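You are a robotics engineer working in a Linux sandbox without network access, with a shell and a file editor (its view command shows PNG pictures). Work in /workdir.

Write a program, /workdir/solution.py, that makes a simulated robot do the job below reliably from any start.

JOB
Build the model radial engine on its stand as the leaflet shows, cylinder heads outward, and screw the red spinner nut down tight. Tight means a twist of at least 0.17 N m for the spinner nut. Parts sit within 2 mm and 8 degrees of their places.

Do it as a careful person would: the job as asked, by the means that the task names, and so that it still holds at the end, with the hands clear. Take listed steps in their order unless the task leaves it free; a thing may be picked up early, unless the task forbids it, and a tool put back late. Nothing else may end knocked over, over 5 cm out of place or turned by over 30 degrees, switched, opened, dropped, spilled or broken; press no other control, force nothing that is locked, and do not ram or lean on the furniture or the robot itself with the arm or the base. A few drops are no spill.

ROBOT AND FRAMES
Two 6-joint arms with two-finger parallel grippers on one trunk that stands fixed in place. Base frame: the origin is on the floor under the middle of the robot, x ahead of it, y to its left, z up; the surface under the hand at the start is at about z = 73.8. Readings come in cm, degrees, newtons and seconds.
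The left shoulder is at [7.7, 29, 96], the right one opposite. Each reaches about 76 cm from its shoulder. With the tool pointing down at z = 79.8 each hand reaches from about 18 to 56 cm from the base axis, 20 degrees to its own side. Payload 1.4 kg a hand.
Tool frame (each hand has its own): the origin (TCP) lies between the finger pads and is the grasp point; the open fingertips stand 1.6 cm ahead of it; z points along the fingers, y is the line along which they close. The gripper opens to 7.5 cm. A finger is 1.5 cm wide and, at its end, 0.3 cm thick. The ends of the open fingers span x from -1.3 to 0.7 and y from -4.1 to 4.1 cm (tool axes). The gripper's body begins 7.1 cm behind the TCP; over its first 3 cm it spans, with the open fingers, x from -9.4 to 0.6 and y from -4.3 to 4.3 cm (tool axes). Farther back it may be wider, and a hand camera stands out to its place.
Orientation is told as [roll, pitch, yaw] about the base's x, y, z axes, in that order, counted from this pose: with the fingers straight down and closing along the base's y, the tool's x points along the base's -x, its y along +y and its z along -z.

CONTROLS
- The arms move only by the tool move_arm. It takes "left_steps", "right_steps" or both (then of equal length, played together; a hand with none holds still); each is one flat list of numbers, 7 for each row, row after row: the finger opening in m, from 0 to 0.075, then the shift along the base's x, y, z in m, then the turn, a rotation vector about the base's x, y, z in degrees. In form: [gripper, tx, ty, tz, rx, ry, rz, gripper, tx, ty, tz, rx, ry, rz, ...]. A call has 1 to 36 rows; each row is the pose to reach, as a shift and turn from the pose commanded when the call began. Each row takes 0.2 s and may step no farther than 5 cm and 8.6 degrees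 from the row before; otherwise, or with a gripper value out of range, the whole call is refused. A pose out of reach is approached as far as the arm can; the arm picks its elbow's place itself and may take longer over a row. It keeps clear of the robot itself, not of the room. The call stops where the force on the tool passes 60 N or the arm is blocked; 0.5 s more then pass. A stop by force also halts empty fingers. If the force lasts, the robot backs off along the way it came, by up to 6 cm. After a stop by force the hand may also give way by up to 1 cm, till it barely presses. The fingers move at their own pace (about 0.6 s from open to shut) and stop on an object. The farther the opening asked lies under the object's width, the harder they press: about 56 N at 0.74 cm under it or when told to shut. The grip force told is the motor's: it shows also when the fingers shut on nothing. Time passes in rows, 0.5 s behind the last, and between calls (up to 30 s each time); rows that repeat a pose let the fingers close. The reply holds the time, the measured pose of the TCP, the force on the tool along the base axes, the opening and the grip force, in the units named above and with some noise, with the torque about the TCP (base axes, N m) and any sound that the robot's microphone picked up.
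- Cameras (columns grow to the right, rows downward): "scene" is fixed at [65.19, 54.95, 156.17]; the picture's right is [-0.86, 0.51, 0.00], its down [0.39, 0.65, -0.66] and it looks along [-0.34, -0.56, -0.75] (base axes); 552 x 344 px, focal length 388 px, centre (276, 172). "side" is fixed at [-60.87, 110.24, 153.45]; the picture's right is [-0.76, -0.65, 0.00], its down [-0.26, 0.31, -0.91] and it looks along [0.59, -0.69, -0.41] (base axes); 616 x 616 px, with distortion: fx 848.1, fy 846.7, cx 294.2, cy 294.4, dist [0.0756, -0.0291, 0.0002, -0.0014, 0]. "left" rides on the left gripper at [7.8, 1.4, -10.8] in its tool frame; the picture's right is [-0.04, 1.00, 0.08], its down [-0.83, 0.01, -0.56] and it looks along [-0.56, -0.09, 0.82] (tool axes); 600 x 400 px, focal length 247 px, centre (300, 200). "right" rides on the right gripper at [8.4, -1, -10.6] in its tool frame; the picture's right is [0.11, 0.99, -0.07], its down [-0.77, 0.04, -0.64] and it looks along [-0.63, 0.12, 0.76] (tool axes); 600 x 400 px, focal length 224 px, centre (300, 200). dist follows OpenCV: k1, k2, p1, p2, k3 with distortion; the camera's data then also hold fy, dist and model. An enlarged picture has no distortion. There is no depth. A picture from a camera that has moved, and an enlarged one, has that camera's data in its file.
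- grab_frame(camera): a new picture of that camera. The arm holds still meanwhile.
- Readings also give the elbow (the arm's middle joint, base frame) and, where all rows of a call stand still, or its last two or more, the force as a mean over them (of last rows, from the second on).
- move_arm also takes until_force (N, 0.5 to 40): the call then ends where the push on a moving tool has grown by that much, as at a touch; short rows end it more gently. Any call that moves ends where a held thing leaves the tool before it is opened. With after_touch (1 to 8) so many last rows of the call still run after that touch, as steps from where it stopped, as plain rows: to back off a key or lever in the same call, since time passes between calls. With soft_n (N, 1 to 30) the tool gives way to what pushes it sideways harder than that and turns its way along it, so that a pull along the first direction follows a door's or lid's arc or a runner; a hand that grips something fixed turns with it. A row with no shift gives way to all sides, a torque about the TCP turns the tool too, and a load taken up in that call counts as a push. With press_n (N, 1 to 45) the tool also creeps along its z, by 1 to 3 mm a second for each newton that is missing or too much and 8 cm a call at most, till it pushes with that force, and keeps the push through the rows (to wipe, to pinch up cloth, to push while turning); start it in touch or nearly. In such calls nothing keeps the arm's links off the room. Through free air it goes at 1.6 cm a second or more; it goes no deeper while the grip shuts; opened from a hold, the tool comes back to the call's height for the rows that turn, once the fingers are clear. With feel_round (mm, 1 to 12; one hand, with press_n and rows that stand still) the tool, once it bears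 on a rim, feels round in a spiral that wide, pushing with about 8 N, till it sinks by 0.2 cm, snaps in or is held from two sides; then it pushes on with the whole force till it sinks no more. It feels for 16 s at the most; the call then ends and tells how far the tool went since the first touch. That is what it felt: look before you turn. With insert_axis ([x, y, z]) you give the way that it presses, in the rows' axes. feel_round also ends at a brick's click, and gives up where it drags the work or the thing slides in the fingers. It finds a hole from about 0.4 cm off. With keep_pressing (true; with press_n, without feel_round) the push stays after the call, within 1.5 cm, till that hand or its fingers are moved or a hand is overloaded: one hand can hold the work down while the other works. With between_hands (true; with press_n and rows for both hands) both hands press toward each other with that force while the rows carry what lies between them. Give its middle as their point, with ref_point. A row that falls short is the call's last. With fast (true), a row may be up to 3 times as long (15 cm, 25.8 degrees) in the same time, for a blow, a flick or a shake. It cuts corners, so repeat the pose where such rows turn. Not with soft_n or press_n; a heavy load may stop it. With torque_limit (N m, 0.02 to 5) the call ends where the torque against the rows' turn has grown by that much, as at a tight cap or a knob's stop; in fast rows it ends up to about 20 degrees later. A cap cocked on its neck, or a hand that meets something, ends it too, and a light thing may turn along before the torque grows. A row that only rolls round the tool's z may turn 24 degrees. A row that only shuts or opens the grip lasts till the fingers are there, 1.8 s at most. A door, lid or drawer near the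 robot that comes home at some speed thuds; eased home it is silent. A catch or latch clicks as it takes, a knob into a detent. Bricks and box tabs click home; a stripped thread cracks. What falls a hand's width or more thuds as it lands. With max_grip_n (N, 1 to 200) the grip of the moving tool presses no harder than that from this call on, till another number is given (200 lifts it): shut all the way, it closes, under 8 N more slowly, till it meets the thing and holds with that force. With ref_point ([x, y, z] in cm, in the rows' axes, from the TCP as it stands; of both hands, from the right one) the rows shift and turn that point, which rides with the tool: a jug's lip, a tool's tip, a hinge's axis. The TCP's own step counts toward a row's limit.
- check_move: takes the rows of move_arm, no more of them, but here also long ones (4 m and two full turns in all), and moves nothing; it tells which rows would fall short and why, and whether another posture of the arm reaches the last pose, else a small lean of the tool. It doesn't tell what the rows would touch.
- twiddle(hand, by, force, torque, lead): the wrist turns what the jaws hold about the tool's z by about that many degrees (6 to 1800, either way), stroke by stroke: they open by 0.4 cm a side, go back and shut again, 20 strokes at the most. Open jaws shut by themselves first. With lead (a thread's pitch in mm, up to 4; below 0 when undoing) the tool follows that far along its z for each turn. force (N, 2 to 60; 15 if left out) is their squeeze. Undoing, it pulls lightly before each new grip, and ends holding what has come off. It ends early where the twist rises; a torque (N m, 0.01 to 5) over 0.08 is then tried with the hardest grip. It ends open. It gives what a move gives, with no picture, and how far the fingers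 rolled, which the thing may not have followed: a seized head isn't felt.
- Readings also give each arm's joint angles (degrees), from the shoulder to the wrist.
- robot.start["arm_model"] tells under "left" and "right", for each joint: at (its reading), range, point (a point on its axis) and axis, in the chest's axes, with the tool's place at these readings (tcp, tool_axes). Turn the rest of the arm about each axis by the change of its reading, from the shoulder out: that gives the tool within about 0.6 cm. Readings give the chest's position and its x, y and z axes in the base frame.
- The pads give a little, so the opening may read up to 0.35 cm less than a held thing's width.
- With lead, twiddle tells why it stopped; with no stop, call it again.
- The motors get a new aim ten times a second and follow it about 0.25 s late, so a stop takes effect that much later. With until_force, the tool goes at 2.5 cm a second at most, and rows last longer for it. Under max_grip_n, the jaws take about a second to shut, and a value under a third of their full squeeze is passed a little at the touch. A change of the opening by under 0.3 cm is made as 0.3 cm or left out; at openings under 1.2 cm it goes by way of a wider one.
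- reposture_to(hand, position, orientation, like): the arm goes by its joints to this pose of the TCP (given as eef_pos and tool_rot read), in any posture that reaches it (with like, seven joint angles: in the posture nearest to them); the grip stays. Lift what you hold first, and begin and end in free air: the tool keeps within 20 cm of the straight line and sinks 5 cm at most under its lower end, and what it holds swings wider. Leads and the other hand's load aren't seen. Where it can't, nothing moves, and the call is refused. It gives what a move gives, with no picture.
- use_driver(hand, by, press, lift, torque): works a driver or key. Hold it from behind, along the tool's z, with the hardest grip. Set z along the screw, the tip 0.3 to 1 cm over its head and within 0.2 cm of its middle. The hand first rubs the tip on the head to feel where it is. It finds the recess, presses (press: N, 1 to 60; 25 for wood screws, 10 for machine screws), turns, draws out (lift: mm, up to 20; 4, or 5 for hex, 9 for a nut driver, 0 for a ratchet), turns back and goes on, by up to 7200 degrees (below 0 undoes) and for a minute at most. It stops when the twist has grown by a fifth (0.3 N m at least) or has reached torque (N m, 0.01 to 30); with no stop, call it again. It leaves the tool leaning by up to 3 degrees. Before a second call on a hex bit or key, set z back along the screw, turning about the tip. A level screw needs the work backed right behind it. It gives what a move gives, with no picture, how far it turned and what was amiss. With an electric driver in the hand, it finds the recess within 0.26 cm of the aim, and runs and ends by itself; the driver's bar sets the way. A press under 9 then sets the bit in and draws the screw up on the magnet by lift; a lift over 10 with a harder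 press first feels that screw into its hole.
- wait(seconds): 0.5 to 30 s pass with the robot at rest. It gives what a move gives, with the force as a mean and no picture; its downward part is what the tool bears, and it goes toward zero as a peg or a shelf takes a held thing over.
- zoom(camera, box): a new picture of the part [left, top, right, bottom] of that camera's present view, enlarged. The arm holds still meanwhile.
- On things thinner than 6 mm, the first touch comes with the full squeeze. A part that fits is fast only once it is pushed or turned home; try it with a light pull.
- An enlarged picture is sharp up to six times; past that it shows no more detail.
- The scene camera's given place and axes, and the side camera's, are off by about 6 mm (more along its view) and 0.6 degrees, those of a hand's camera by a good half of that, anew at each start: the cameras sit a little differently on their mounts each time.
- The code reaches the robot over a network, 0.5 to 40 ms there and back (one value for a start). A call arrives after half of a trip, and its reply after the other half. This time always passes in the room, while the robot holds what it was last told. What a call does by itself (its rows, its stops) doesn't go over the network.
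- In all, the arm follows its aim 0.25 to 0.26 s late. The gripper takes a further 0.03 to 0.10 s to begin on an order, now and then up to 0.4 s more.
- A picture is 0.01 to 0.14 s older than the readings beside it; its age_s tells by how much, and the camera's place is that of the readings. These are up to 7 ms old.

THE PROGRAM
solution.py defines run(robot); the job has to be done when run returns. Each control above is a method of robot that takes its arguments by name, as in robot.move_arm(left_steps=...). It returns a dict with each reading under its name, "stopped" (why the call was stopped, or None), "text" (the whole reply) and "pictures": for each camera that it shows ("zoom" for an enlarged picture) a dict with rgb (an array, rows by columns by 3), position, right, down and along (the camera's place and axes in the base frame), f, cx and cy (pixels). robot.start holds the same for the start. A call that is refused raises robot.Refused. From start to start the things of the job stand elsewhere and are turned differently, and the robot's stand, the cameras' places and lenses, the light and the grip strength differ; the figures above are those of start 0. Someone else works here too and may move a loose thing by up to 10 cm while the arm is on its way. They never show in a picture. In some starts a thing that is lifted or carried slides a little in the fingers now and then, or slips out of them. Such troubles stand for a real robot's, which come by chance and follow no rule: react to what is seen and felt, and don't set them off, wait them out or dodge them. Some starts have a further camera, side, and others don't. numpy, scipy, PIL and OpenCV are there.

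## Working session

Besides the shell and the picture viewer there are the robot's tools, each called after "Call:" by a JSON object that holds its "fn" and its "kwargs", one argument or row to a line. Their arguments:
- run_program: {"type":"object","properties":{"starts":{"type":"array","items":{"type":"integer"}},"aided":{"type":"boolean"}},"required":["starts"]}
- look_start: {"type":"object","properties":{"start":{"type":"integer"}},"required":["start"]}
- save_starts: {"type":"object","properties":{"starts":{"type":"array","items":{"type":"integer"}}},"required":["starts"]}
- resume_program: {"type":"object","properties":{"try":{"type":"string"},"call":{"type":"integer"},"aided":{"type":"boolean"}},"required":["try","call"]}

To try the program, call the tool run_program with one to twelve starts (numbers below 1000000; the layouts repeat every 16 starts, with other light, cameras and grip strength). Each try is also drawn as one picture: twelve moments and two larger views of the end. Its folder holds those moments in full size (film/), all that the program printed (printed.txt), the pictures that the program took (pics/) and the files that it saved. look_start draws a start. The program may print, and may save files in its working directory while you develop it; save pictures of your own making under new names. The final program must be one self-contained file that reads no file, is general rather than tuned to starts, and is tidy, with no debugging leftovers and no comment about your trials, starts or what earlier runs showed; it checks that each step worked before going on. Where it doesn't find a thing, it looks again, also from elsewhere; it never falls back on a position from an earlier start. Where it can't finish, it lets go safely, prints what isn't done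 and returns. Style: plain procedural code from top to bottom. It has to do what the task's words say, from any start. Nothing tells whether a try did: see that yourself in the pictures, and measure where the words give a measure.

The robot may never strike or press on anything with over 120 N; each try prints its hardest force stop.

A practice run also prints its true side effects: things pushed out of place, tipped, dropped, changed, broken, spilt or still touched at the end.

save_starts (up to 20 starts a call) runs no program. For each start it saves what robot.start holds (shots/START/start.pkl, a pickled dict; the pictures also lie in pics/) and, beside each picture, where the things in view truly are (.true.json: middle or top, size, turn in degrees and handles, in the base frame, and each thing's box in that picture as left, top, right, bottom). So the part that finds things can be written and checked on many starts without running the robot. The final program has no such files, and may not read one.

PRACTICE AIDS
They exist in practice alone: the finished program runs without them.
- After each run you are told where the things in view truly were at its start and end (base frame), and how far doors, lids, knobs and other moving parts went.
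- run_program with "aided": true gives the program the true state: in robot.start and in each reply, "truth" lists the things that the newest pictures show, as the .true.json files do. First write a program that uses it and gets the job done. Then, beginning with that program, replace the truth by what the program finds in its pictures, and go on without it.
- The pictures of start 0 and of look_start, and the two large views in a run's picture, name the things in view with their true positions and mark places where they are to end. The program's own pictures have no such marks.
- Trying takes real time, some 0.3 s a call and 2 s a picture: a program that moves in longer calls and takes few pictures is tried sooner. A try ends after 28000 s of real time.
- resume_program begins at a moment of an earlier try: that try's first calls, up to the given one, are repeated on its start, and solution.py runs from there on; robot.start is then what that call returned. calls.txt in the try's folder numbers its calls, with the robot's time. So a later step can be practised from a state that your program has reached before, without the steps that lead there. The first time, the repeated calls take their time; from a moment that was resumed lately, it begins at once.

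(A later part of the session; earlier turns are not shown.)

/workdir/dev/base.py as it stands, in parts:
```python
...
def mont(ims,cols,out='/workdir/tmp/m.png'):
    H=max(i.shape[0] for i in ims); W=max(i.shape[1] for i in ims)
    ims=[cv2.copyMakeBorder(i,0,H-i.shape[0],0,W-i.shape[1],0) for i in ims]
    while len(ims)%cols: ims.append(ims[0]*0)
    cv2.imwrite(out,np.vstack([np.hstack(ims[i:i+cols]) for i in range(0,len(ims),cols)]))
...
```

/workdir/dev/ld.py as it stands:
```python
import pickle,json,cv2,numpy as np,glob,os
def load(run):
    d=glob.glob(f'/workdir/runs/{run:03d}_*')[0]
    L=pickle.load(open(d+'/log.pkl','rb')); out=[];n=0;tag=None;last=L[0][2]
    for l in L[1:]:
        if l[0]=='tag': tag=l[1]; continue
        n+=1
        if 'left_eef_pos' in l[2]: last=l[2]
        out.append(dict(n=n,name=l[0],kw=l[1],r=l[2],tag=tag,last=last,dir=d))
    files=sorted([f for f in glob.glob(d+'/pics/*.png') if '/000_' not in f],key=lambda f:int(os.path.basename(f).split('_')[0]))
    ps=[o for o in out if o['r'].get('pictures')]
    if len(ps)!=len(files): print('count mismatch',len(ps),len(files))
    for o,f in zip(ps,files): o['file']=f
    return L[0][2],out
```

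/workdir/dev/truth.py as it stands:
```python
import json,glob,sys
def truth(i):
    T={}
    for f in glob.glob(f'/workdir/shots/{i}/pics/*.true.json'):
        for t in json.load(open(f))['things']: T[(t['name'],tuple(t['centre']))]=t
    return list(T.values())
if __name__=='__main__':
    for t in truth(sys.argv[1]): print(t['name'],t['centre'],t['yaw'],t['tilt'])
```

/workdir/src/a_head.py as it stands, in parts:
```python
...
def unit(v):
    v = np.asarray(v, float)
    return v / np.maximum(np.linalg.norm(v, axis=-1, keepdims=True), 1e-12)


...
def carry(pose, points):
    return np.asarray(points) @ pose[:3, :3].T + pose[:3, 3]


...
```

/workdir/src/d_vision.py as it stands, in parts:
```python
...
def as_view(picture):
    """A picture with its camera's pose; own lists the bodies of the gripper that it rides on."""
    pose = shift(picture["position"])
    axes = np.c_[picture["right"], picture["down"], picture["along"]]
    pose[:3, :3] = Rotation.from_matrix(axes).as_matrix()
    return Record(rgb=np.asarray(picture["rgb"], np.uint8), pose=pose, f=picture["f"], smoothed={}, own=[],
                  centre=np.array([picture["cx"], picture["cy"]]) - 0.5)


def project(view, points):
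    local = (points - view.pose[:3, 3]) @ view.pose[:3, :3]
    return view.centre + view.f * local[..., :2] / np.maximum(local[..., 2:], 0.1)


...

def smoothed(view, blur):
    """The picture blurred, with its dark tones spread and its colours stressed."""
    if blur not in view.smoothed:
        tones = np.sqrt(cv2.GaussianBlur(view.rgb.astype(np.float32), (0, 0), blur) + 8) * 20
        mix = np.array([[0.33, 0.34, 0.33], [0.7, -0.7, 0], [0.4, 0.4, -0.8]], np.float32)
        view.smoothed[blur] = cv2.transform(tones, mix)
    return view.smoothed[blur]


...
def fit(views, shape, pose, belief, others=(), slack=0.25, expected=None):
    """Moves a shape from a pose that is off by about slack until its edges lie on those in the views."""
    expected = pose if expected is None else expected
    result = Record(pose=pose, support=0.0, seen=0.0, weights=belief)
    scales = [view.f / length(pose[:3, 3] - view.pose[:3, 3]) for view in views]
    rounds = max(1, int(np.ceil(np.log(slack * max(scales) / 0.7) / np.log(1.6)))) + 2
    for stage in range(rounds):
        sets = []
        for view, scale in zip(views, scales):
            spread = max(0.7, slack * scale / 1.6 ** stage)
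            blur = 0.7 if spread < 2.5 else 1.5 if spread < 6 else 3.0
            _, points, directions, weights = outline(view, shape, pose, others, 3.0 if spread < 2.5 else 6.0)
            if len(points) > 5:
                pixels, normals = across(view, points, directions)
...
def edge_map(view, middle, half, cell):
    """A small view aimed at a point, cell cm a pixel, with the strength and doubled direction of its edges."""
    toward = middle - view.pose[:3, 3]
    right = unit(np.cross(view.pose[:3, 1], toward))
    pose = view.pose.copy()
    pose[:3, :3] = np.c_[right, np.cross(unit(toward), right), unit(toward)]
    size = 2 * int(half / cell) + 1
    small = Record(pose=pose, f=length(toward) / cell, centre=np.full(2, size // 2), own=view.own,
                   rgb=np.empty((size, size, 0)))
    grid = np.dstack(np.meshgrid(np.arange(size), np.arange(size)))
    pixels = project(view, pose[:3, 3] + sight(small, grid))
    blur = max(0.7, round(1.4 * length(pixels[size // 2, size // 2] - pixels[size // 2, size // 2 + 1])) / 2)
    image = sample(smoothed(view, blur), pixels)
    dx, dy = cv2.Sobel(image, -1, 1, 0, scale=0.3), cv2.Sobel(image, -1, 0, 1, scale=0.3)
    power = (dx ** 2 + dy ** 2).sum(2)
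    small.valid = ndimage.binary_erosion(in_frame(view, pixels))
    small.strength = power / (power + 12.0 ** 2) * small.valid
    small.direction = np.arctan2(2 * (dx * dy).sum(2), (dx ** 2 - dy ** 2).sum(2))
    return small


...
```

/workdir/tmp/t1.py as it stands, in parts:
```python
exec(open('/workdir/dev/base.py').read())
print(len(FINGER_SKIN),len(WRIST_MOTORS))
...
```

Call:
{"fn": "run_program", "kwargs": {
  "starts": [0,5]
}}

```text
start 0: the program ran to its end; ended at 58 s after 82 calls; force stops 0; side effects: none; picture: runs/010_start0/film.png
truly, at the start (base frame, cm): engine stand middle [47.3, -0.6, 77.5], turned -83.0 degrees; model crankshaft middle [45.9, 31.8, 79.3], turned -119.0 degrees; finned cylinder middle [41.4, -35.3, 76.1], turned 159.0 degrees; finned cylinder middle [54.9, -18.3, 76.1], turned -152.0 degrees; finned cylinder middle [43.2, -16.3, 76.1], turned 165.0 degrees; finned cylinder middle [31.5, 25.2, 76.1], turned -41.0 degrees; finned cylinder middle [30.2, -1.3, 76.1], turned -71.0 degrees; finned cylinder middle [49.7, 23.4, 76.1], turned 39.0 degrees; finned cylinder middle [38.6, 34.5, 76.1], turned -8.0 degrees; finned cylinder middle [50.1, -33.8, 76.1], turned 26.0 degrees; finned cylinder middle [56.1, 22.3, 76.1], turned -132.0 degrees; ignition ring middle [61.1, -29.2, 75.2], turned 143.0 degrees; large brass gear middle [49.3, -44.3, 74.9], turned 165.0 degrees; gear cover middle [25.4, 11.7, 75.2], turned 156.0 degrees; small steel gear middle [44.2, -24.0, 75.2], turned 95.0 degrees; nose case middle [34.9, -35.7, 75.4], turned 102.0 degrees
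truly, at the end (base frame, cm): engine stand middle [47.3, -0.6, 77.5], turned -83.0 degrees; model crankshaft middle [45.9, 31.8, 79.3], turned -119.0 degrees; finned cylinder middle [41.4, -35.3, 76.1], turned 159.0 degrees; finned cylinder middle [54.9, -18.3, 76.1], turned -152.0 degrees; finned cylinder middle [43.2, -16.3, 76.1], turned 165.0 degrees; finned cylinder middle [31.5, 25.2, 76.1], turned -41.0 degrees; finned cylinder middle [30.2, -1.3, 76.1], turned -71.0 degrees; finned cylinder middle [49.7, 23.4, 76.1], turned 39.0 degrees; finned cylinder middle [38.6, 34.5, 76.1], turned -8.0 degrees; finned cylinder middle [50.1, -33.8, 76.1], turned 26.0 degrees; finned cylinder middle [56.1, 22.3, 76.1], turned -132.0 degrees; ignition ring middle [61.1, -29.2, 75.2], turned 143.0 degrees; large brass gear middle [49.3, -44.3, 74.9], turned 165.0 degrees; gear cover middle [25.4, 11.7, 75.2], turned 156.0 degrees; small steel gear middle [44.2, -24.0, 75.2], turned 95.0 degrees; nose case middle [34.9, -35.7, 75.4], turned 102.0 degrees
[48.41 -1.29 74.31] -84.0 18.27

start 5: the program ran to its end; ended at 56 s after 82 calls; force stops 0; side effects: none; picture: runs/010_start5/film.png
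truly, at the start (base frame, cm): engine stand middle [56.4, -10.2, 77.0], turned 166.0 degrees; model crankshaft middle [62.4, 21.4, 78.9], turned -53.0 degrees; finned cylinder middle [62.5, -39.9, 75.5], turned -79.0 degrees; finned cylinder middle [34.8, -15.5, 75.1], turned -133.0 degrees; finned cylinder middle [40.2, -9.6, 75.5], turned 173.0 degrees; finned cylinder middle [48.5, 18.9, 75.5], turned 64.0 degrees; finned cylinder middle [38.4, 3.2, 75.5], turned 91.0 degrees; finned cylinder middle [60.8, 13.8, 75.5], turned -168.0 degrees; finned cylinder middle [67.5, 27.3, 75.5], turned -177.0 degrees; finned cylinder middle [43.1, -26.9, 75.5], turned 57.0 degrees; finned cylinder middle [40.1, 17.7, 75.5], turned 68.0 degrees; ignition ring middle [52.0, -27.6, 74.5], turned 3.0 degrees; large brass gear middle [36.6, -31.2, 74.6], turned -78.0 degrees; gear cover middle [41.2, 24.8, 74.6], turned -93.0 degrees; small steel gear middle [40.0, -40.5, 74.5], turned -146.0 degrees; nose case middle [40.4, -48.0, 73.8], turned 165.0 degrees
truly, at the end (base frame, cm): engine stand middle [56.4, -10.2, 77.0], turned 166.0 degrees; model crankshaft middle [62.4, 21.4, 78.9], turned -53.0 degrees; finned cylinder middle [62.5, -39.9, 75.5], turned -79.0 degrees; finned cylinder middle [34.8, -15.5, 75.1], turned -133.0 degrees; finned cylinder middle [40.2, -9.6, 75.5], turned 173.0 degrees; finned cylinder middle [48.5, 18.9, 75.5], turned 64.0 degrees; finned cylinder middle [38.4, 3.2, 75.5], turned 91.0 degrees; finned cylinder middle [60.8, 13.8, 75.5], turned -168.0 degrees; finned cylinder middle [67.5, 27.3, 75.5], turned -177.0 degrees; finned cylinder middle [43.1, -26.9, 75.5], turned 57.0 degrees; finned cylinder middle [40.1, 17.7, 75.5], turned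 68.0 degrees; ignition ring middle [52.0, -27.6, 74.5], turned 3.0 degrees; large brass gear middle [36.6, -31.2, 74.6], turned -78.0 degrees; gear cover middle [41.2, 24.8, 74.6], turned -93.0 degrees; small steel gear middle [40.0, -40.5, 74.5], turned -146.0 degrees; nose case middle [40.4, -48.0, 73.8], turned 165.0 degrees
[55.9  -9.64 73.64] -113.1 19.83
```

```bash
cd /workdir; ls runs; cat runs/009*/log.txt; tail -5 runs/010*/log.txt
```

```text
002_start0
003_start0
004_start2
005_start2
006_start2
007_start2
008_start2
010_start0
010_start5cat: 'runs/009*/log.txt': No such file or directory
tail: option used in invalid context -- 5
```

```bash
cd /workdir && cat runs/010_start0/log.txt; tail -18 runs/010_start5/log.txt; python -c "
import sys; sys.path.insert(0,'dev')
from truth import truth
print([[t['size'][0] for t in truth(i) if 'stand' in t['name']][0] for i in range(16)])"; ls -l --time-style=full-iso runs/010*/log.txt
```

```text
[   1s c1 p0] renew [-0.01  0.02 -0.02  0.    0.   -0.01] 0.8
[   4s c9 p6] renew [0. 0. 0. 0. 0. 0.] 3.7
[   8s c17 p13] stand spotted 0.32 [46.34  0.32 72.1 ]
[   9s c17 p13] [49.17  2.55 72.25] -85.56 0.89
[  12s c19 p13] view True [ 5.43 11.74 82.98 77.59 90.41  5.28] [-0.23 -0.2   0.04 -0.1   0.16 -0.22]
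[  16s c26 p19] view True [  5.51   9.14  80.79  78.01  76.81 -48.13] [-0.12  0.08  0.13 -0.34 -0.21 -0.05]
[  18s c33 p25] view True [ 22.2   42.08  57.7   69.5   73.37 -55.96] [-0.16  0.24 -0.8   0.17 -0.41 -0.3 ]
[  20s c35 p26] view True [32.57 22.56 94.11 38.37 92.72  6.68] [ 0.06 -0.32  0.2  -0.2   0.15  0.09]
[  22s c37 p27] view True [ 47.13  35.69  66.52  69.79 113.66  70.47] [ 0.2  -0.54  0.47 -0.33  0.23  0.19]
[  24s c39 p28] view True [ 57.54  23.37  68.49  76.11 107.96  55.61] [ 0.02  0.18 -0.39  0.14 -0.16  0.12]
[  29s c47 p34] view True [13.16  1.26 88.34 82.32 91.44 12.82] [ 0.03  0.34 -0.37  0.26  0.32  0.12]
[  32s c54 p40] view True [ 21.16  14.63  75.18  81.52  86.91 -18.22] [ 0.03 -0.2  -0.43  0.06  0.2  -0.23]
[  35s c61 p46] view True [ 25.48  47.26  50.99  69.87  74.05 -53.11] [ 0.   -0.17  0.29 -0.72 -0.03  0.04]
[  37s c63 p47] view True [36.68 37.42 71.3  54.37 93.18 10.98] [ 0.03 -0.45  0.51 -0.42  0.2   0.27]
[  39s c65 p48] view True [ 53.26  43.07  58.53  72.59 114.57  77.28] [ 0.11  0.4  -0.49  0.58  0.08  0.16]
[  41s c67 p49] view True [51.62 33.69 53.79 82.91 97.72 36.12] [ 0.11 -0.12 -0.73  0.46  0.07 -0.05]
[  43s c73 p55] mount left [ 0.13 -0.27  0.35  0.18  0.12  0.16] 0.87
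[  43s c73 p55] mount right [-0.63  0.13  0.14  0.03 -0.27 -0.09] 0.9
[  43s c73 p55] sighting left 0.87 694.0 [-1.62 -4.4  -2.27 -0.33  3.95  5.22]
[  43s c73 p55] sighting right 0.88 628.0 [-0.   -0.    0.    2.72  1.89  0.03]
[  43s c73 p55] sighting left 0.84 800.0 [-0.92 -4.51 -1.34  0.04  3.33  5.39]
[  43s c73 p55] sighting left 0.87 747.0 [-2.52 -5.33 -1.44 -0.27  4.41  4.87]
[  43s c73 p55] sighting left 0.88 682.0 [-3.32 -4.06  0.01  0.86  4.18  4.7 ]
[  44s c73 p55] sighting left 0.88 707.0 [-1.56 -3.56 -0.29  0.06  3.43  4.95]
[  44s c73 p55] sighting left 0.89 750.0 [-0.56 -1.74 -0.02  0.44  1.74  4.81]
[  44s c73 p55] sighting left 0.88 867.0 [-0.38 -1.15 -0.79  0.53  2.02  4.82]
[  44s c73 p55] sighting right 0.89 673.0 [ 0.57 -1.12  0.07  2.19  1.68 -0.23]
[  44s c73 p55] sighting right 0.89 718.0 [-0.95 -0.41 -0.    2.38  2.36 -0.14]
[  44s c73 p55] sighting right 0.88 774.0 [-2.86 -0.79  1.21  2.41  2.9   0.16]
[  44s c73 p55] sighting right 0.87 773.0 [-1.11 -2.17  0.73  2.11  2.34  0.06]
[  44s c73 p55] sighting right 0.86 730.0 [-0.63 -4.64  0.29  1.6   1.84 -0.22]
[  44s c73 p55] sighting right 0.89 840.0 [-0.98 -3.7  -0.7   1.59  2.72 -0.38]
[  45s c73 p55] calibration [-0.76 -3.84  2.06 -0.    0.    1.6  -0.06  0.77  0.78 -0.88 -2.77 -0.06 -3.03 -0.13 -0.19  0.08  0.04  0.75 -0.83 -1.21  2.41 -2.37  0.02  0.02 -0.11] rms 0.9
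[  45s c73 p55] [48.41 -1.29 74.31] -83.96 18.27
[  51s c82 p62] wait 45.92
[  44s c73 p55] mount right [-0.34  0.1  -0.18  0.09  0.05  0.17] 0.86
[  44s c73 p55] sighting left 0.85 518.0 [ 0.    0.    0.    0.14 -3.55  0.02]
[  44s c73 p55] sighting right 0.83 673.0 [-0.05 -0.7  -1.06 -0.29 -0.82  0.67]
[  45s c73 p55] sighting left 0.87 754.0 [-0.21 -0.97 -0.44 -0.71 -2.93 -0.01]
[  45s c73 p55] sighting left 0.87 750.0 [ 0.37 -1.13 -0.24 -1.53 -3.39  0.14]
[  45s c73 p55] sighting left 0.88 714.0 [ 0.43 -1.42 -0.33 -1.71 -3.82  0.09]
[  45s c73 p55] sighting left 0.87 722.0 [-0.36 -1.62 -0.48 -1.7  -3.16  0.39]
[  45s c73 p55] sighting left 0.84 745.0 [-0.81 -1.96 -0.33 -1.94 -2.48  0.65]
[  45s c73 p55] sighting left 0.87 816.0 [-0.52 -2.62  0.15 -2.34 -2.52  0.37]
[  45s c73 p55] sighting right 0.83 697.0 [-0.02 -1.18 -1.65 -1.08 -0.58  1.09]
[  45s c73 p55] sighting right 0.84 785.0 [-0.05 -0.66 -1.7  -0.89 -0.76  1.13]
[  45s c73 p55] sighting right 0.83 710.0 [-0.18 -0.06 -1.78 -0.58 -0.71  1.18]
[  45s c73 p55] sighting right 0.84 712.0 [-0.11  0.28 -1.45 -0.   -1.    0.86]
[  45s c73 p55] sighting right 0.84 725.0 [-0.12  0.73 -1.3   0.63 -1.2   1.14]
[  46s c73 p55] sighting right 0.83 796.0 [-0.4   0.82 -1.01  0.89 -0.97  1.06]
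[  46s c73 p55] calibration [-0.93  0.7  -2.71 -0.    0.    2.47  0.02 -1.34  0.79 -0.08  2.71 -0.33  1.11 -0.05  0.03  0.03  0.17  0.19 -0.05  1.06 -0.8  -0.94  0.01 -0.26 -0.  ] rms 0.57
[  46s c73 p55] [55.9  -9.64 73.64] -113.15 19.83
[  53s c82 p62] wait 47.33
[18.3, 20.6, 19.4, 19.9, 19.2, 19.9, 20.4, 19.7, 19.6, 18.7, 19.4, 18.6, 19.6, 20.3, 18.1, 18.7]
-rw-r--r-- 1 agent agent 2992 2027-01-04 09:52:23.854865793 +0000 runs/010_start0/log.txt
-rw-r--r-- 1 agent agent 3020 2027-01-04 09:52:27.570865950 +0000 runs/010_start5/log.txt
```

Call:
{"fn": "run_program", "kwargs": {
  "starts": [1,3,4,6,9,10,11,13,14,15]
}}

```text
start 1: the simulator could not run this start; take another

start 3: the program ran to its end; ended at 101 s after 82 calls; force stops 0; side effects: none; picture: runs/011_start3/film.png
truly, at the start (base frame, cm): engine stand middle [46.5, -21.2, 78.4], turned -167.0 degrees; model crankshaft middle [59.2, 16.5, 80.4], turned -167.0 degrees; finned cylinder middle [51.7, -45.8, 76.9], turned -12.0 degrees; finned cylinder middle [42.4, 0.1, 76.9], turned 178.0 degrees; finned cylinder middle [33.8, -2.7, 76.9], turned -139.0 degrees; finned cylinder middle [45.2, 14.2, 76.9], turned 119.0 degrees; finned cylinder middle [23.1, -39.6, 76.6], turned 175.0 degrees; finned cylinder middle [58.5, 5.9, 76.9], turned -42.0 degrees; finned cylinder middle [61.2, -1.3, 76.9], turned -128.0 degrees; finned cylinder middle [45.0, -52.3, 76.9], turned 139.0 degrees; finned cylinder middle [39.1, 18.3, 76.9], turned 138.0 degrees; ignition ring middle [50.0, -38.2, 75.9], turned 59.0 degrees; large brass gear middle [41.4, 8.0, 76.0], turned -160.0 degrees; gear cover middle [33.4, -48.6, 76.1], turned -125.0 degrees; small steel gear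 middle [38.9, -38.6, 75.9], turned 159.0 degrees; nose case middle [35.2, -34.4, 76.1], turned -107.0 degrees
truly, at the end (base frame, cm): engine stand middle [46.5, -21.2, 78.4], turned -167.0 degrees; model crankshaft middle [59.2, 16.5, 80.4], turned -167.0 degrees; finned cylinder middle [51.7, -45.8, 76.9], turned -12.0 degrees; finned cylinder middle [42.4, 0.1, 76.9], turned 178.0 degrees; finned cylinder middle [33.8, -2.7, 76.9], turned -139.0 degrees; finned cylinder middle [45.2, 14.2, 76.9], turned 119.0 degrees; finned cylinder middle [23.1, -39.6, 76.6], turned 175.0 degrees; finned cylinder middle [58.5, 5.9, 76.9], turned -42.0 degrees; finned cylinder middle [61.2, -1.3, 76.9], turned -128.0 degrees; finned cylinder middle [45.0, -52.3, 76.9], turned 139.0 degrees; finned cylinder middle [39.1, 18.3, 76.9], turned 138.0 degrees; ignition ring middle [50.0, -38.2, 75.9], turned 59.0 degrees; large brass gear middle [41.4, 8.0, 76.0], turned -160.0 degrees; gear cover middle [33.4, -48.6, 76.1], turned -125.0 degrees; small steel gear middle [38.9, -38.6, 75.9], turned 159.0 degrees; nose case middle [35.2, -34.4, 76.1], turned -107.0 degrees
[ 45.94 -22.75  75.2 ] -169.4 19.74

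start 4: the program ran to its end; ended at 104 s after 82 calls; force stops 0; side effects: none; picture: runs/011_start4/film.png
truly, at the start (base frame, cm): engine stand middle [44.9, 2.7, 77.0], turned -76.0 degrees; model crankshaft middle [41.4, 33.3, 78.9], turned -174.0 degrees; finned cylinder middle [52.9, -22.6, 75.5], turned 141.0 degrees; finned cylinder middle [26.9, -17.0, 74.7], turned -95.0 degrees; finned cylinder middle [29.6, 9.4, 75.5], turned 166.0 degrees; finned cylinder middle [28.6, 29.1, 75.5], turned 55.0 degrees; finned cylinder middle [51.4, -9.4, 75.5], turned -103.0 degrees; finned cylinder middle [45.8, 27.8, 75.5], turned -134.0 degrees; finned cylinder middle [29.7, 20.8, 75.5], turned 103.0 degrees; finned cylinder middle [38.1, -31.5, 75.5], turned -89.0 degrees; finned cylinder middle [48.1, 16.5, 75.5], turned 105.0 degrees; ignition ring middle [45.3, -19.9, 74.6], turned -98.0 degrees; large brass gear middle [45.9, -30.8, 74.7], turned -124.0 degrees; gear cover middle [21.6, 18.7, 74.4], turned 0.0 degrees; small steel gear middle [48.8, -38.0, 73.7], turned 42.0 degrees; nose case middle [32.4, -33.6, 74.7], turned 120.0 degrees
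truly, at the end (base frame, cm): engine stand middle [44.9, 2.7, 77.0], turned -76.0 degrees; model crankshaft middle [41.4, 33.3, 78.9], turned -174.0 degrees; finned cylinder middle [52.9, -22.6, 75.5], turned 141.0 degrees; finned cylinder middle [26.9, -17.0, 74.7], turned -95.0 degrees; finned cylinder middle [29.6, 9.4, 75.5], turned 166.0 degrees; finned cylinder middle [28.6, 29.1, 75.5], turned 55.0 degrees; finned cylinder middle [51.4, -9.4, 75.5], turned -103.0 degrees; finned cylinder middle [45.8, 27.8, 75.5], turned -134.0 degrees; finned cylinder middle [29.7, 20.8, 75.5], turned 103.0 degrees; finned cylinder middle [38.1, -31.5, 75.5], turned -89.0 degrees; finned cylinder middle [48.1, 16.5, 75.5], turned 105.0 degrees; ignition ring middle [45.3, -19.9, 74.6], turned -98.0 degrees; large brass gear middle [45.9, -30.8, 74.7], turned -124.0 degrees; gear cover middle [21.6, 18.7, 74.4], turned 0.0 degrees; small steel gear middle [48.8, -38.0, 73.7], turned 42.0 degrees; nose case middle [32.4, -33.6, 74.7], turned 120.0 degrees
[45.2   2.09 73.63] -76.6 19.2

start 6: the simulator could not run this start; take another

start 9: the program ran to its end; ended at 87 s after 82 calls; force stops 0; side effects: none; picture: runs/011_start9/film.png
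truly, at the start (base frame, cm): engine stand middle [51.4, -20.6, 77.0], turned -92.0 degrees; model crankshaft middle [58.1, 14.0, 78.8], turned 12.0 degrees; finned cylinder middle [55.8, -41.5, 75.6], turned -142.0 degrees; finned cylinder middle [34.9, -16.5, 75.6], turned 134.0 degrees; finned cylinder middle [37.0, 8.1, 75.6], turned 122.0 degrees; finned cylinder middle [44.6, 8.1, 75.6], turned 15.0 degrees; finned cylinder middle [47.1, -37.3, 75.6], turned -150.0 degrees; finned cylinder middle [56.3, 0.8, 75.6], turned -106.0 degrees; finned cylinder middle [64.6, 12.4, 75.6], turned -129.0 degrees; finned cylinder middle [56.9, -46.4, 75.6], turned -138.0 degrees; finned cylinder middle [32.2, -8.9, 75.2], turned -168.0 degrees; ignition ring middle [58.5, -56.9, 74.5], turned -20.0 degrees; large brass gear middle [38.9, 17.4, 74.7], turned -154.0 degrees; gear cover middle [37.6, -40.7, 74.8], turned 139.0 degrees; small steel gear middle [31.9, -44.3, 74.6], turned 39.0 degrees; nose case middle [33.0, -35.4, 74.8], turned -136.0 degrees
truly, at the end (base frame, cm): engine stand middle [51.4, -20.6, 77.0], turned -92.0 degrees; model crankshaft middle [58.1, 14.0, 78.8], turned 12.0 degrees; finned cylinder middle [55.8, -41.5, 75.6], turned -142.0 degrees; finned cylinder middle [34.9, -16.5, 75.6], turned 134.0 degrees; finned cylinder middle [37.0, 8.1, 75.6], turned 122.0 degrees; finned cylinder middle [44.6, 8.1, 75.6], turned 15.0 degrees; finned cylinder middle [47.1, -37.3, 75.6], turned -150.0 degrees; finned cylinder middle [56.3, 0.8, 75.6], turned -106.0 degrees; finned cylinder middle [64.6, 12.4, 75.6], turned -129.0 degrees; finned cylinder middle [56.9, -46.4, 75.6], turned -138.0 degrees; finned cylinder middle [32.2, -8.9, 75.2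], turned -168.0 degrees; ignition ring middle [58.5, -56.9, 74.5], turned -20.0 degrees; large brass gear middle [38.9, 17.4, 74.7], turned -154.0 degrees; gear cover middle [37.6, -40.7, 74.8], turned 139.0 degrees; small steel gear middle [31.9, -44.3, 74.6], turned 39.0 degrees; nose case middle [33.0, -35.4, 74.8], turned -136.0 degrees
[ 51.92 -20.63  73.88] -91.9 18.61

start 10: the program ran to its end; ended at 99 s after 82 calls; force stops 0; side effects: none; picture: runs/011_start10/film.png
truly, at the start (base frame, cm): engine stand middle [48.7, -2.1, 78.0], turned -103.0 degrees; model crankshaft middle [58.0, 28.8, 80.0], turned -91.0 degrees; finned cylinder middle [56.4, -20.6, 76.6], turned -168.0 degrees; finned cylinder middle [36.1, 20.3, 76.6], turned 169.0 degrees; finned cylinder middle [37.7, 32.3, 76.6], turned -137.0 degrees; finned cylinder middle [43.1, 27.5, 76.6], turned 46.0 degrees; finned cylinder middle [34.6, -10.6, 76.6], turned -43.0 degrees; finned cylinder middle [56.6, 23.2, 76.6], turned 81.0 degrees; finned cylinder middle [63.4, 24.7, 76.6], turned -87.0 degrees; finned cylinder middle [37.1, -32.6, 76.6], turned 137.0 degrees; finned cylinder middle [31.5, 27.1, 75.5], turned -118.0 degrees; ignition ring middle [45.4, -25.4, 75.6], turned 153.0 degrees; large brass gear middle [55.3, -32.0, 75.7], turned 138.0 degrees; gear cover middle [34.6, 7.8, 75.8], turned -61.0 degrees; small steel gear middle [46.4, -41.3, 74.7], turned -118.0 degrees; nose case middle [32.5, -25.6, 75.8], turned -69.0 degrees
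truly, at the end (base frame, cm): engine stand middle [48.7, -2.1, 78.0], turned -103.0 degrees; model crankshaft middle [58.0, 28.8, 80.0], turned -91.0 degrees; finned cylinder middle [56.4, -20.6, 76.6], turned -168.0 degrees; finned cylinder middle [36.1, 20.3, 76.6], turned 169.0 degrees; finned cylinder middle [37.7, 32.3, 76.6], turned -137.0 degrees; finned cylinder middle [43.1, 27.5, 76.6], turned 46.0 degrees; finned cylinder middle [34.6, -10.6, 76.6], turned -43.0 degrees; finned cylinder middle [56.6, 23.2, 76.6], turned 81.0 degrees; finned cylinder middle [63.4, 24.7, 76.6], turned -87.0 degrees; finned cylinder middle [37.1, -32.6, 76.6], turned 137.0 degrees; finned cylinder middle [31.5, 27.1, 75.5], turned -118.0 degrees; ignition ring middle [45.4, -25.4, 75.6], turned 153.0 degrees; large brass gear middle [55.3, -32.0, 75.7], turned 138.0 degrees; gear cover middle [34.6, 7.8, 75.8], turned -61.0 degrees; small steel gear middle [46.4, -41.3, 74.7], turned -118.0 degrees; nose case middle [32.5, -25.6, 75.8], turned -69.0 degrees
[48.78 -2.53 74.88] -103.8 19.39

start 11: the program ran to its end; ended at 190 s after 82 calls; force stops 0; side effects: none; picture: runs/011_start11/film.png
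truly, at the start (base frame, cm): engine stand middle [56.6, 2.4, 77.2], turned -75.0 degrees; model crankshaft middle [60.7, 39.0, 79.0], turned 104.0 degrees; finned cylinder middle [49.5, -32.9, 75.7], turned 42.0 degrees; finned cylinder middle [57.1, -11.0, 75.7], turned 160.0 degrees; finned cylinder middle [45.5, 19.8, 75.7], turned 142.0 degrees; finned cylinder middle [48.7, 31.0, 75.7], turned -165.0 degrees; finned cylinder middle [41.3, -3.5, 75.7], turned 23.0 degrees; finned cylinder middle [64.6, 27.4, 75.7], turned 133.0 degrees; finned cylinder middle [39.1, 10.8, 75.7], turned 117.0 degrees; finned cylinder middle [64.5, -20.5, 75.7], turned 133.0 degrees; finned cylinder middle [44.4, 9.9, 75.7], turned -172.0 degrees; ignition ring middle [61.3, -34.6, 74.8], turned -143.0 degrees; large brass gear middle [38.9, 28.3, 74.9], turned -91.0 degrees; gear cover middle [38.8, -18.1, 75.0], turned 148.0 degrees; small steel gear middle [43.0, -27.8, 74.8], turned -145.0 degrees; nose case middle [49.1, -25.1, 75.0], turned -129.0 degrees
truly, at the end (base frame, cm): engine stand middle [56.6, 2.4, 77.2], turned -75.0 degrees; model crankshaft middle [60.7, 39.0, 79.0], turned 104.0 degrees; finned cylinder middle [49.5, -32.9, 75.7], turned 42.0 degrees; finned cylinder middle [57.1, -11.0, 75.7], turned 160.0 degrees; finned cylinder middle [45.5, 19.8, 75.7], turned 142.0 degrees; finned cylinder middle [48.7, 31.0, 75.7], turned -165.0 degrees; finned cylinder middle [41.3, -3.5, 75.7], turned 23.0 degrees; finned cylinder middle [64.6, 27.4, 75.7], turned 133.0 degrees; finned cylinder middle [39.1, 10.8, 75.7], turned 117.0 degrees; finned cylinder middle [64.5, -20.5, 75.7], turned 133.0 degrees; finned cylinder middle [44.4, 9.9, 75.7], turned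 -172.0 degrees; ignition ring middle [61.3, -34.6, 74.8], turned -143.0 degrees; large brass gear middle [38.9, 28.3, 74.9], turned -91.0 degrees; gear cover middle [38.8, -18.1, 75.0], turned 148.0 degrees; small steel gear middle [43.0, -27.8, 74.8], turned -145.0 degrees; nose case middle [49.1, -25.1, 75.0], turned -129.0 degrees
[55.97  2.67 73.91] -74.7 18.62

start 13: the program did not end by itself; ended at 112 s after 80 calls; force stops 0; side effects: none; picture: runs/011_start13/film.png
truly, at the start (base frame, cm): engine stand middle [49.1, -10.7, 78.3], turned 12.0 degrees; model crankshaft middle [49.2, 19.6, 80.3], turned 137.0 degrees; finned cylinder middle [39.1, -50.7, 76.7], turned 78.0 degrees; finned cylinder middle [33.4, -22.9, 76.7], turned 147.0 degrees; finned cylinder middle [44.0, 25.1, 76.7], turned -162.0 degrees; finned cylinder middle [37.6, 15.8, 76.7], turned 69.0 degrees; finned cylinder middle [32.3, -30.7, 76.7], turned 9.0 degrees; finned cylinder middle [53.1, 12.6, 76.7], turned -30.0 degrees; finned cylinder middle [33.1, -9.4, 76.7], turned 132.0 degrees; finned cylinder middle [50.3, -49.0, 76.7], turned 164.0 degrees; finned cylinder middle [48.7, 7.7, 76.7], turned -70.0 degrees; ignition ring middle [40.1, -34.9, 75.7], turned 50.0 degrees; large brass gear middle [28.2, 0.1, 75.9], turned -47.0 degrees; gear cover middle [38.8, -43.1, 75.9], turned -98.0 degrees; small steel gear middle [29.9, -45.6, 75.8], turned 166.0 degrees; nose case middle [26.0, -38.3, 75.9], turned 167.0 degrees
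truly, at the end (base frame, cm): engine stand middle [49.1, -10.7, 78.3], turned 12.0 degrees; model crankshaft middle [49.2, 19.6, 80.3], turned 137.0 degrees; finned cylinder middle [39.1, -50.7, 76.7], turned 78.0 degrees; finned cylinder middle [33.4, -22.9, 76.7], turned 147.0 degrees; finned cylinder middle [44.0, 25.1, 76.7], turned -162.0 degrees; finned cylinder middle [37.6, 15.8, 76.7], turned 69.0 degrees; finned cylinder middle [32.3, -30.7, 76.7], turned 9.0 degrees; finned cylinder middle [53.1, 12.6, 76.7], turned -30.0 degrees; finned cylinder middle [33.1, -9.4, 76.7], turned 132.0 degrees; finned cylinder middle [50.3, -49.0, 76.7], turned 164.0 degrees; finned cylinder middle [48.7, 7.7, 76.7], turned -70.0 degrees; ignition ring middle [40.1, -34.9, 75.7], turned 50.0 degrees; large brass gear middle [28.2, 0.1, 75.9], turned -47.0 degrees; gear cover middle [38.8, -43.1, 75.9], turned -98.0 degrees; small steel gear middle [29.9, -45.6, 75.8], turned 166.0 degrees; nose case middle [26.0, -38.3, 75.9], turned 167.0 degrees

start 14: the program ran to its end; ended at 120 s after 82 calls; force stops 0; side effects: none; picture: runs/011_start14/film.png
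truly, at the start (base frame, cm): engine stand middle [39.4, -3.7, 78.3], turned -110.0 degrees; model crankshaft middle [49.5, 28.4, 80.1], turned -54.0 degrees; finned cylinder middle [45.9, -45.6, 76.0], turned -144.0 degrees; finned cylinder middle [22.0, -15.2, 76.9], turned -169.0 degrees; finned cylinder middle [25.8, -1.2, 76.9], turned 18.0 degrees; finned cylinder middle [32.2, 26.9, 76.9], turned -25.0 degrees; finned cylinder middle [43.9, -15.8, 76.9], turned 38.0 degrees; finned cylinder middle [47.3, 21.2, 76.9], turned -15.0 degrees; finned cylinder middle [21.1, 9.7, 76.6], turned -11.0 degrees; finned cylinder middle [30.4, -39.1, 76.9], turned -141.0 degrees; finned cylinder middle [43.9, 15.8, 76.9], turned 161.0 degrees; ignition ring middle [39.9, -25.6, 76.0], turned -74.0 degrees; large brass gear middle [24.5, 29.5, 76.1], turned -14.0 degrees; gear cover middle [23.4, -34.8, 76.1], turned -133.0 degrees; small steel gear middle [30.9, -33.0, 76.0], turned -16.0 degrees; nose case middle [19.5, -27.8, 76.1], turned -39.0 degrees
truly, at the end (base frame, cm): engine stand middle [39.4, -3.7, 78.3], turned -110.0 degrees; model crankshaft middle [49.5, 28.4, 80.1], turned -54.0 degrees; finned cylinder middle [45.9, -45.6, 76.0], turned -144.0 degrees; finned cylinder middle [22.0, -15.2, 76.9], turned -169.0 degrees; finned cylinder middle [25.8, -1.2, 76.9], turned 18.0 degrees; finned cylinder middle [32.2, 26.9, 76.9], turned -25.0 degrees; finned cylinder middle [43.9, -15.8, 76.9], turned 38.0 degrees; finned cylinder middle [47.3, 21.2, 76.9], turned -15.0 degrees; finned cylinder middle [21.1, 9.7, 76.6], turned -11.0 degrees; finned cylinder middle [30.4, -39.1, 76.9], turned -141.0 degrees; finned cylinder middle [43.9, 15.8, 76.9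], turned 161.0 degrees; ignition ring middle [39.9, -25.6, 76.0], turned -74.0 degrees; large brass gear middle [24.5, 29.5, 76.1], turned -14.0 degrees; gear cover middle [23.4, -34.8, 76.1], turned -133.0 degrees; small steel gear middle [30.9, -33.0, 76.0], turned -16.0 degrees; nose case middle [19.5, -27.8, 76.1], turned -39.0 degrees
[40.5  -3.68 75.1 ] -29.7 18.09

start 15: the simulator could not run this start; take another
```

```bash
cd /workdir; for d in runs/011*; do echo $d; grep -h -E "spotted|calibration|wait|tight|STOP|False" $d/log.txt | cut -c1-220; done; ls -l --time-style=full-iso runs/011*/log.txt | awk '{print $7}' | cut -c1-8 | tr '\n' ' '
```

```text
runs/011_start1
[   9s c17 p13] stand spotted 0.4 [40.35 -8.55 76.46]
runs/011_start10
[   9s c17 p13] stand spotted 0.37 [50.61 -3.   74.54]
[1140s c73 p55] calibration [-1.76  0.65 -0.07 -0.    0.    3.17 -0.    1.05  0.27 -0.47 -0.42  2.47  2.03 -0.11 -0.12  0.04 -1.21  0.41 -0.46  1.53 -1.45 -3.93 -0.04 -0.11 -0.05] rms 0.67
[1148s c82 p62] wait 79.97
runs/011_start11
[ 770s c17 p13] stand spotted 0.39 [60.13  1.47 74.41]
[1143s c73 p55] calibration [-4.23 -1.89  1.41  0.    0.    0.61 -0.04 -1.16  0.86 -0.34  3.2  -0.92 -0.74  0.14 -0.32  0.07 -0.16  0.53 -0.02  1.75 -0.56 -0.7   0.08 -0.02 -0.02] rms 0.89
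[1152s c82 p62] wait 283.63
runs/011_start13
[   8s c17 p13] stand spotted 0.36 [48.75 -8.66 74.64]
[ 810s c73 p55] calibration [ 3.51  3.48 -0.08  0.    0.    2.65  0.05 -0.99  0.77 -0.55 -0.94 -0.35 -2.46 -0.06 -0.03  0.04 -0.59  0.2  -0.13 -2.59 -2.63 -2.46  0.17 -0.12 -0.03] rms 0.77
runs/011_start14
[ 769s c17 p13] stand spotted 0.37 [39.64 -1.77 71.07]
[1143s c73 p55] calibration [ 2.22  3.06  2.76 -0.    0.    3.74 -0.07  0.02  0.9  -0.81 -1.32  2.4   2.9  -0.01 -0.03  0.02 -0.11  0.47 -0.5  -1.8   0.53 -1.86  0.01 -0.28 -0.05] rms 0.7
[1151s c82 p62] wait 276.89
runs/011_start15
[   8s c17 p13] stand spotted 0.35 [54.38  0.51 76.66]
runs/011_start3
[  10s c17 p13] stand spotted 0.39 [ 48.27 -21.92  76.21]
[1141s c73 p55] calibration [-1.89 -0.7  -1.59 -0.    0.   -2.19  0.02  1.6   0.64 -1.36 -2.11 -0.94  0.59 -0.22 -0.01 -0.02 -3.22 -0.25  0.66  1.56 -2.22 -0.37  0.07 -0.25 -0.01] rms 0.82
[1149s c82 p62] wait 71.64
runs/011_start4
[   9s c17 p13] stand spotted 0.4 [45.7   2.16 72.  ]
[1143s c73 p55] calibration [ 0.05 -0.45  0.54 -0.    0.   -0.71 -0.01  0.27  0.91 -0.92 -0.11 -0.22 -0.24  0.   -0.15  0.06 -1.45  0.92 -0.53  1.29 -0.03 -3.53  0.02 -0.08 -0.11] rms 0.73
[1151s c82 p62] wait 86.8
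runs/011_start6
[   8s c17 p13] stand spotted 0.36 [55.24 -0.25 78.11]
runs/011_start9
[   8s c17 p13] stand spotted 0.37 [ 51.26 -22.62  70.68]
[1121s c73 p55] calibration [-0.01  1.42  2.28 -0.    0.    0.33 -0.04 -0.64  0.28  0.04 -0.63 -0.95  1.2  -0.01  0.02  0.   -0.82 -0.1   0.06 -1.06 -1.7  -0.35  0.06 -0.15  0.  ] rms 0.57
[1139s c82 p62] wait 62.87
10:06:26 10:12:29 10:12:49 10:06:31 10:12:52 09:53:43 10:12:31 10:12:33 09:53:45 10:12:02 
```

```bash
cd /workdir && python - <<'E'
s=open('/workdir/src/d_vision.py').read()
s=s.replace('''def smoothed(view, blur):''','''def cropped(view, point, radius):
    """The part of a view that shows what lies within a radius of a point."""
    right = unit(np.cross(view.pose[:3, 1], point - view.pose[:3, 3]))
    down = np.cross(unit(point - view.pose[:3, 3]), right)
    pixels = project(view, point + radius * np.array([right + down, right - down, down - right, -right - down]))
    full = np.array(view.rgb.shape[1::-1])
    low = np.clip(pixels.min(0) - 8, 0, full - 4).astype(int)
    high = np.clip(pixels.max(0) + 8, low + 4, full).astype(int)
    return Record(rgb=view.rgb[low[1]:high[1], low[0]:high[0]], pose=view.pose, f=view.f, centre=view.centre - low,
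                  own=view.own, smoothed={})


def smoothed(view, blur):''')
s=s.replace('f=picture["f"], smoothed={}, own=[],','f=picture["f"], own=[],')
s=s.replace('''    result = Record(pose=pose, support=0.0, seen=0.0, weights=belief)
    scales''','''    result = Record(pose=pose, support=0.0, seen=0.0, weights=belief)
    views = [cropped(view, carry(pose, shape.hull.middle), 1.2 * shape.hull.radius + 4 * slack) for view in views]
    scales''')
s=s.replace('''    toward = middle - view.pose[:3, 3]
    right = unit(np.cross(view.pose[:3, 1], toward))''','''    view, toward = cropped(view, middle, half), middle - view.pose[:3, 3]
    right = unit(np.cross(view.pose[:3, 1], toward))''')
open('/workdir/src/d_vision.py','w').write(s)
E
cat > tmp/t2.py <<'E'
exec(open('/workdir/dev/base.py').read())
ims=[]
for f in sorted(glob.glob('runs/01*/survey.pkl')):
    d=pickle.load(open(f,'rb')); im=d['leaf'].rgb[::-1,::-1,::-1][0:800,450:1350]; im=cv2.resize(im,None,fx=.6,fy=.6,interpolation=cv2.INTER_AREA); cv2.putText(im,f[5:-11],(3,12),0,.5,(0,255,255)); ims.append(im)
mont(ims,4)
d=pickle.load(open('runs/010_start5/survey.pkl','rb'))
mont([cv2.resize(v.rgb[::-1,::-1,::-1],None,fx=.45,fy=.45,interpolation=cv2.INTER_AREA) for v in d['views'] if v.rgb.shape[0]>400],2,'tmp/m2.png')
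E
rm -f tmp/m.png tmp/m2.png; python tmp/t2.py; python -c "import threadpoolctl"
```

```text
Traceback (most recent call last):
  File "<string>", line 1, in <module>
    import threadpoolctl
ModuleNotFoundError: No module named 'threadpoolctl'
```

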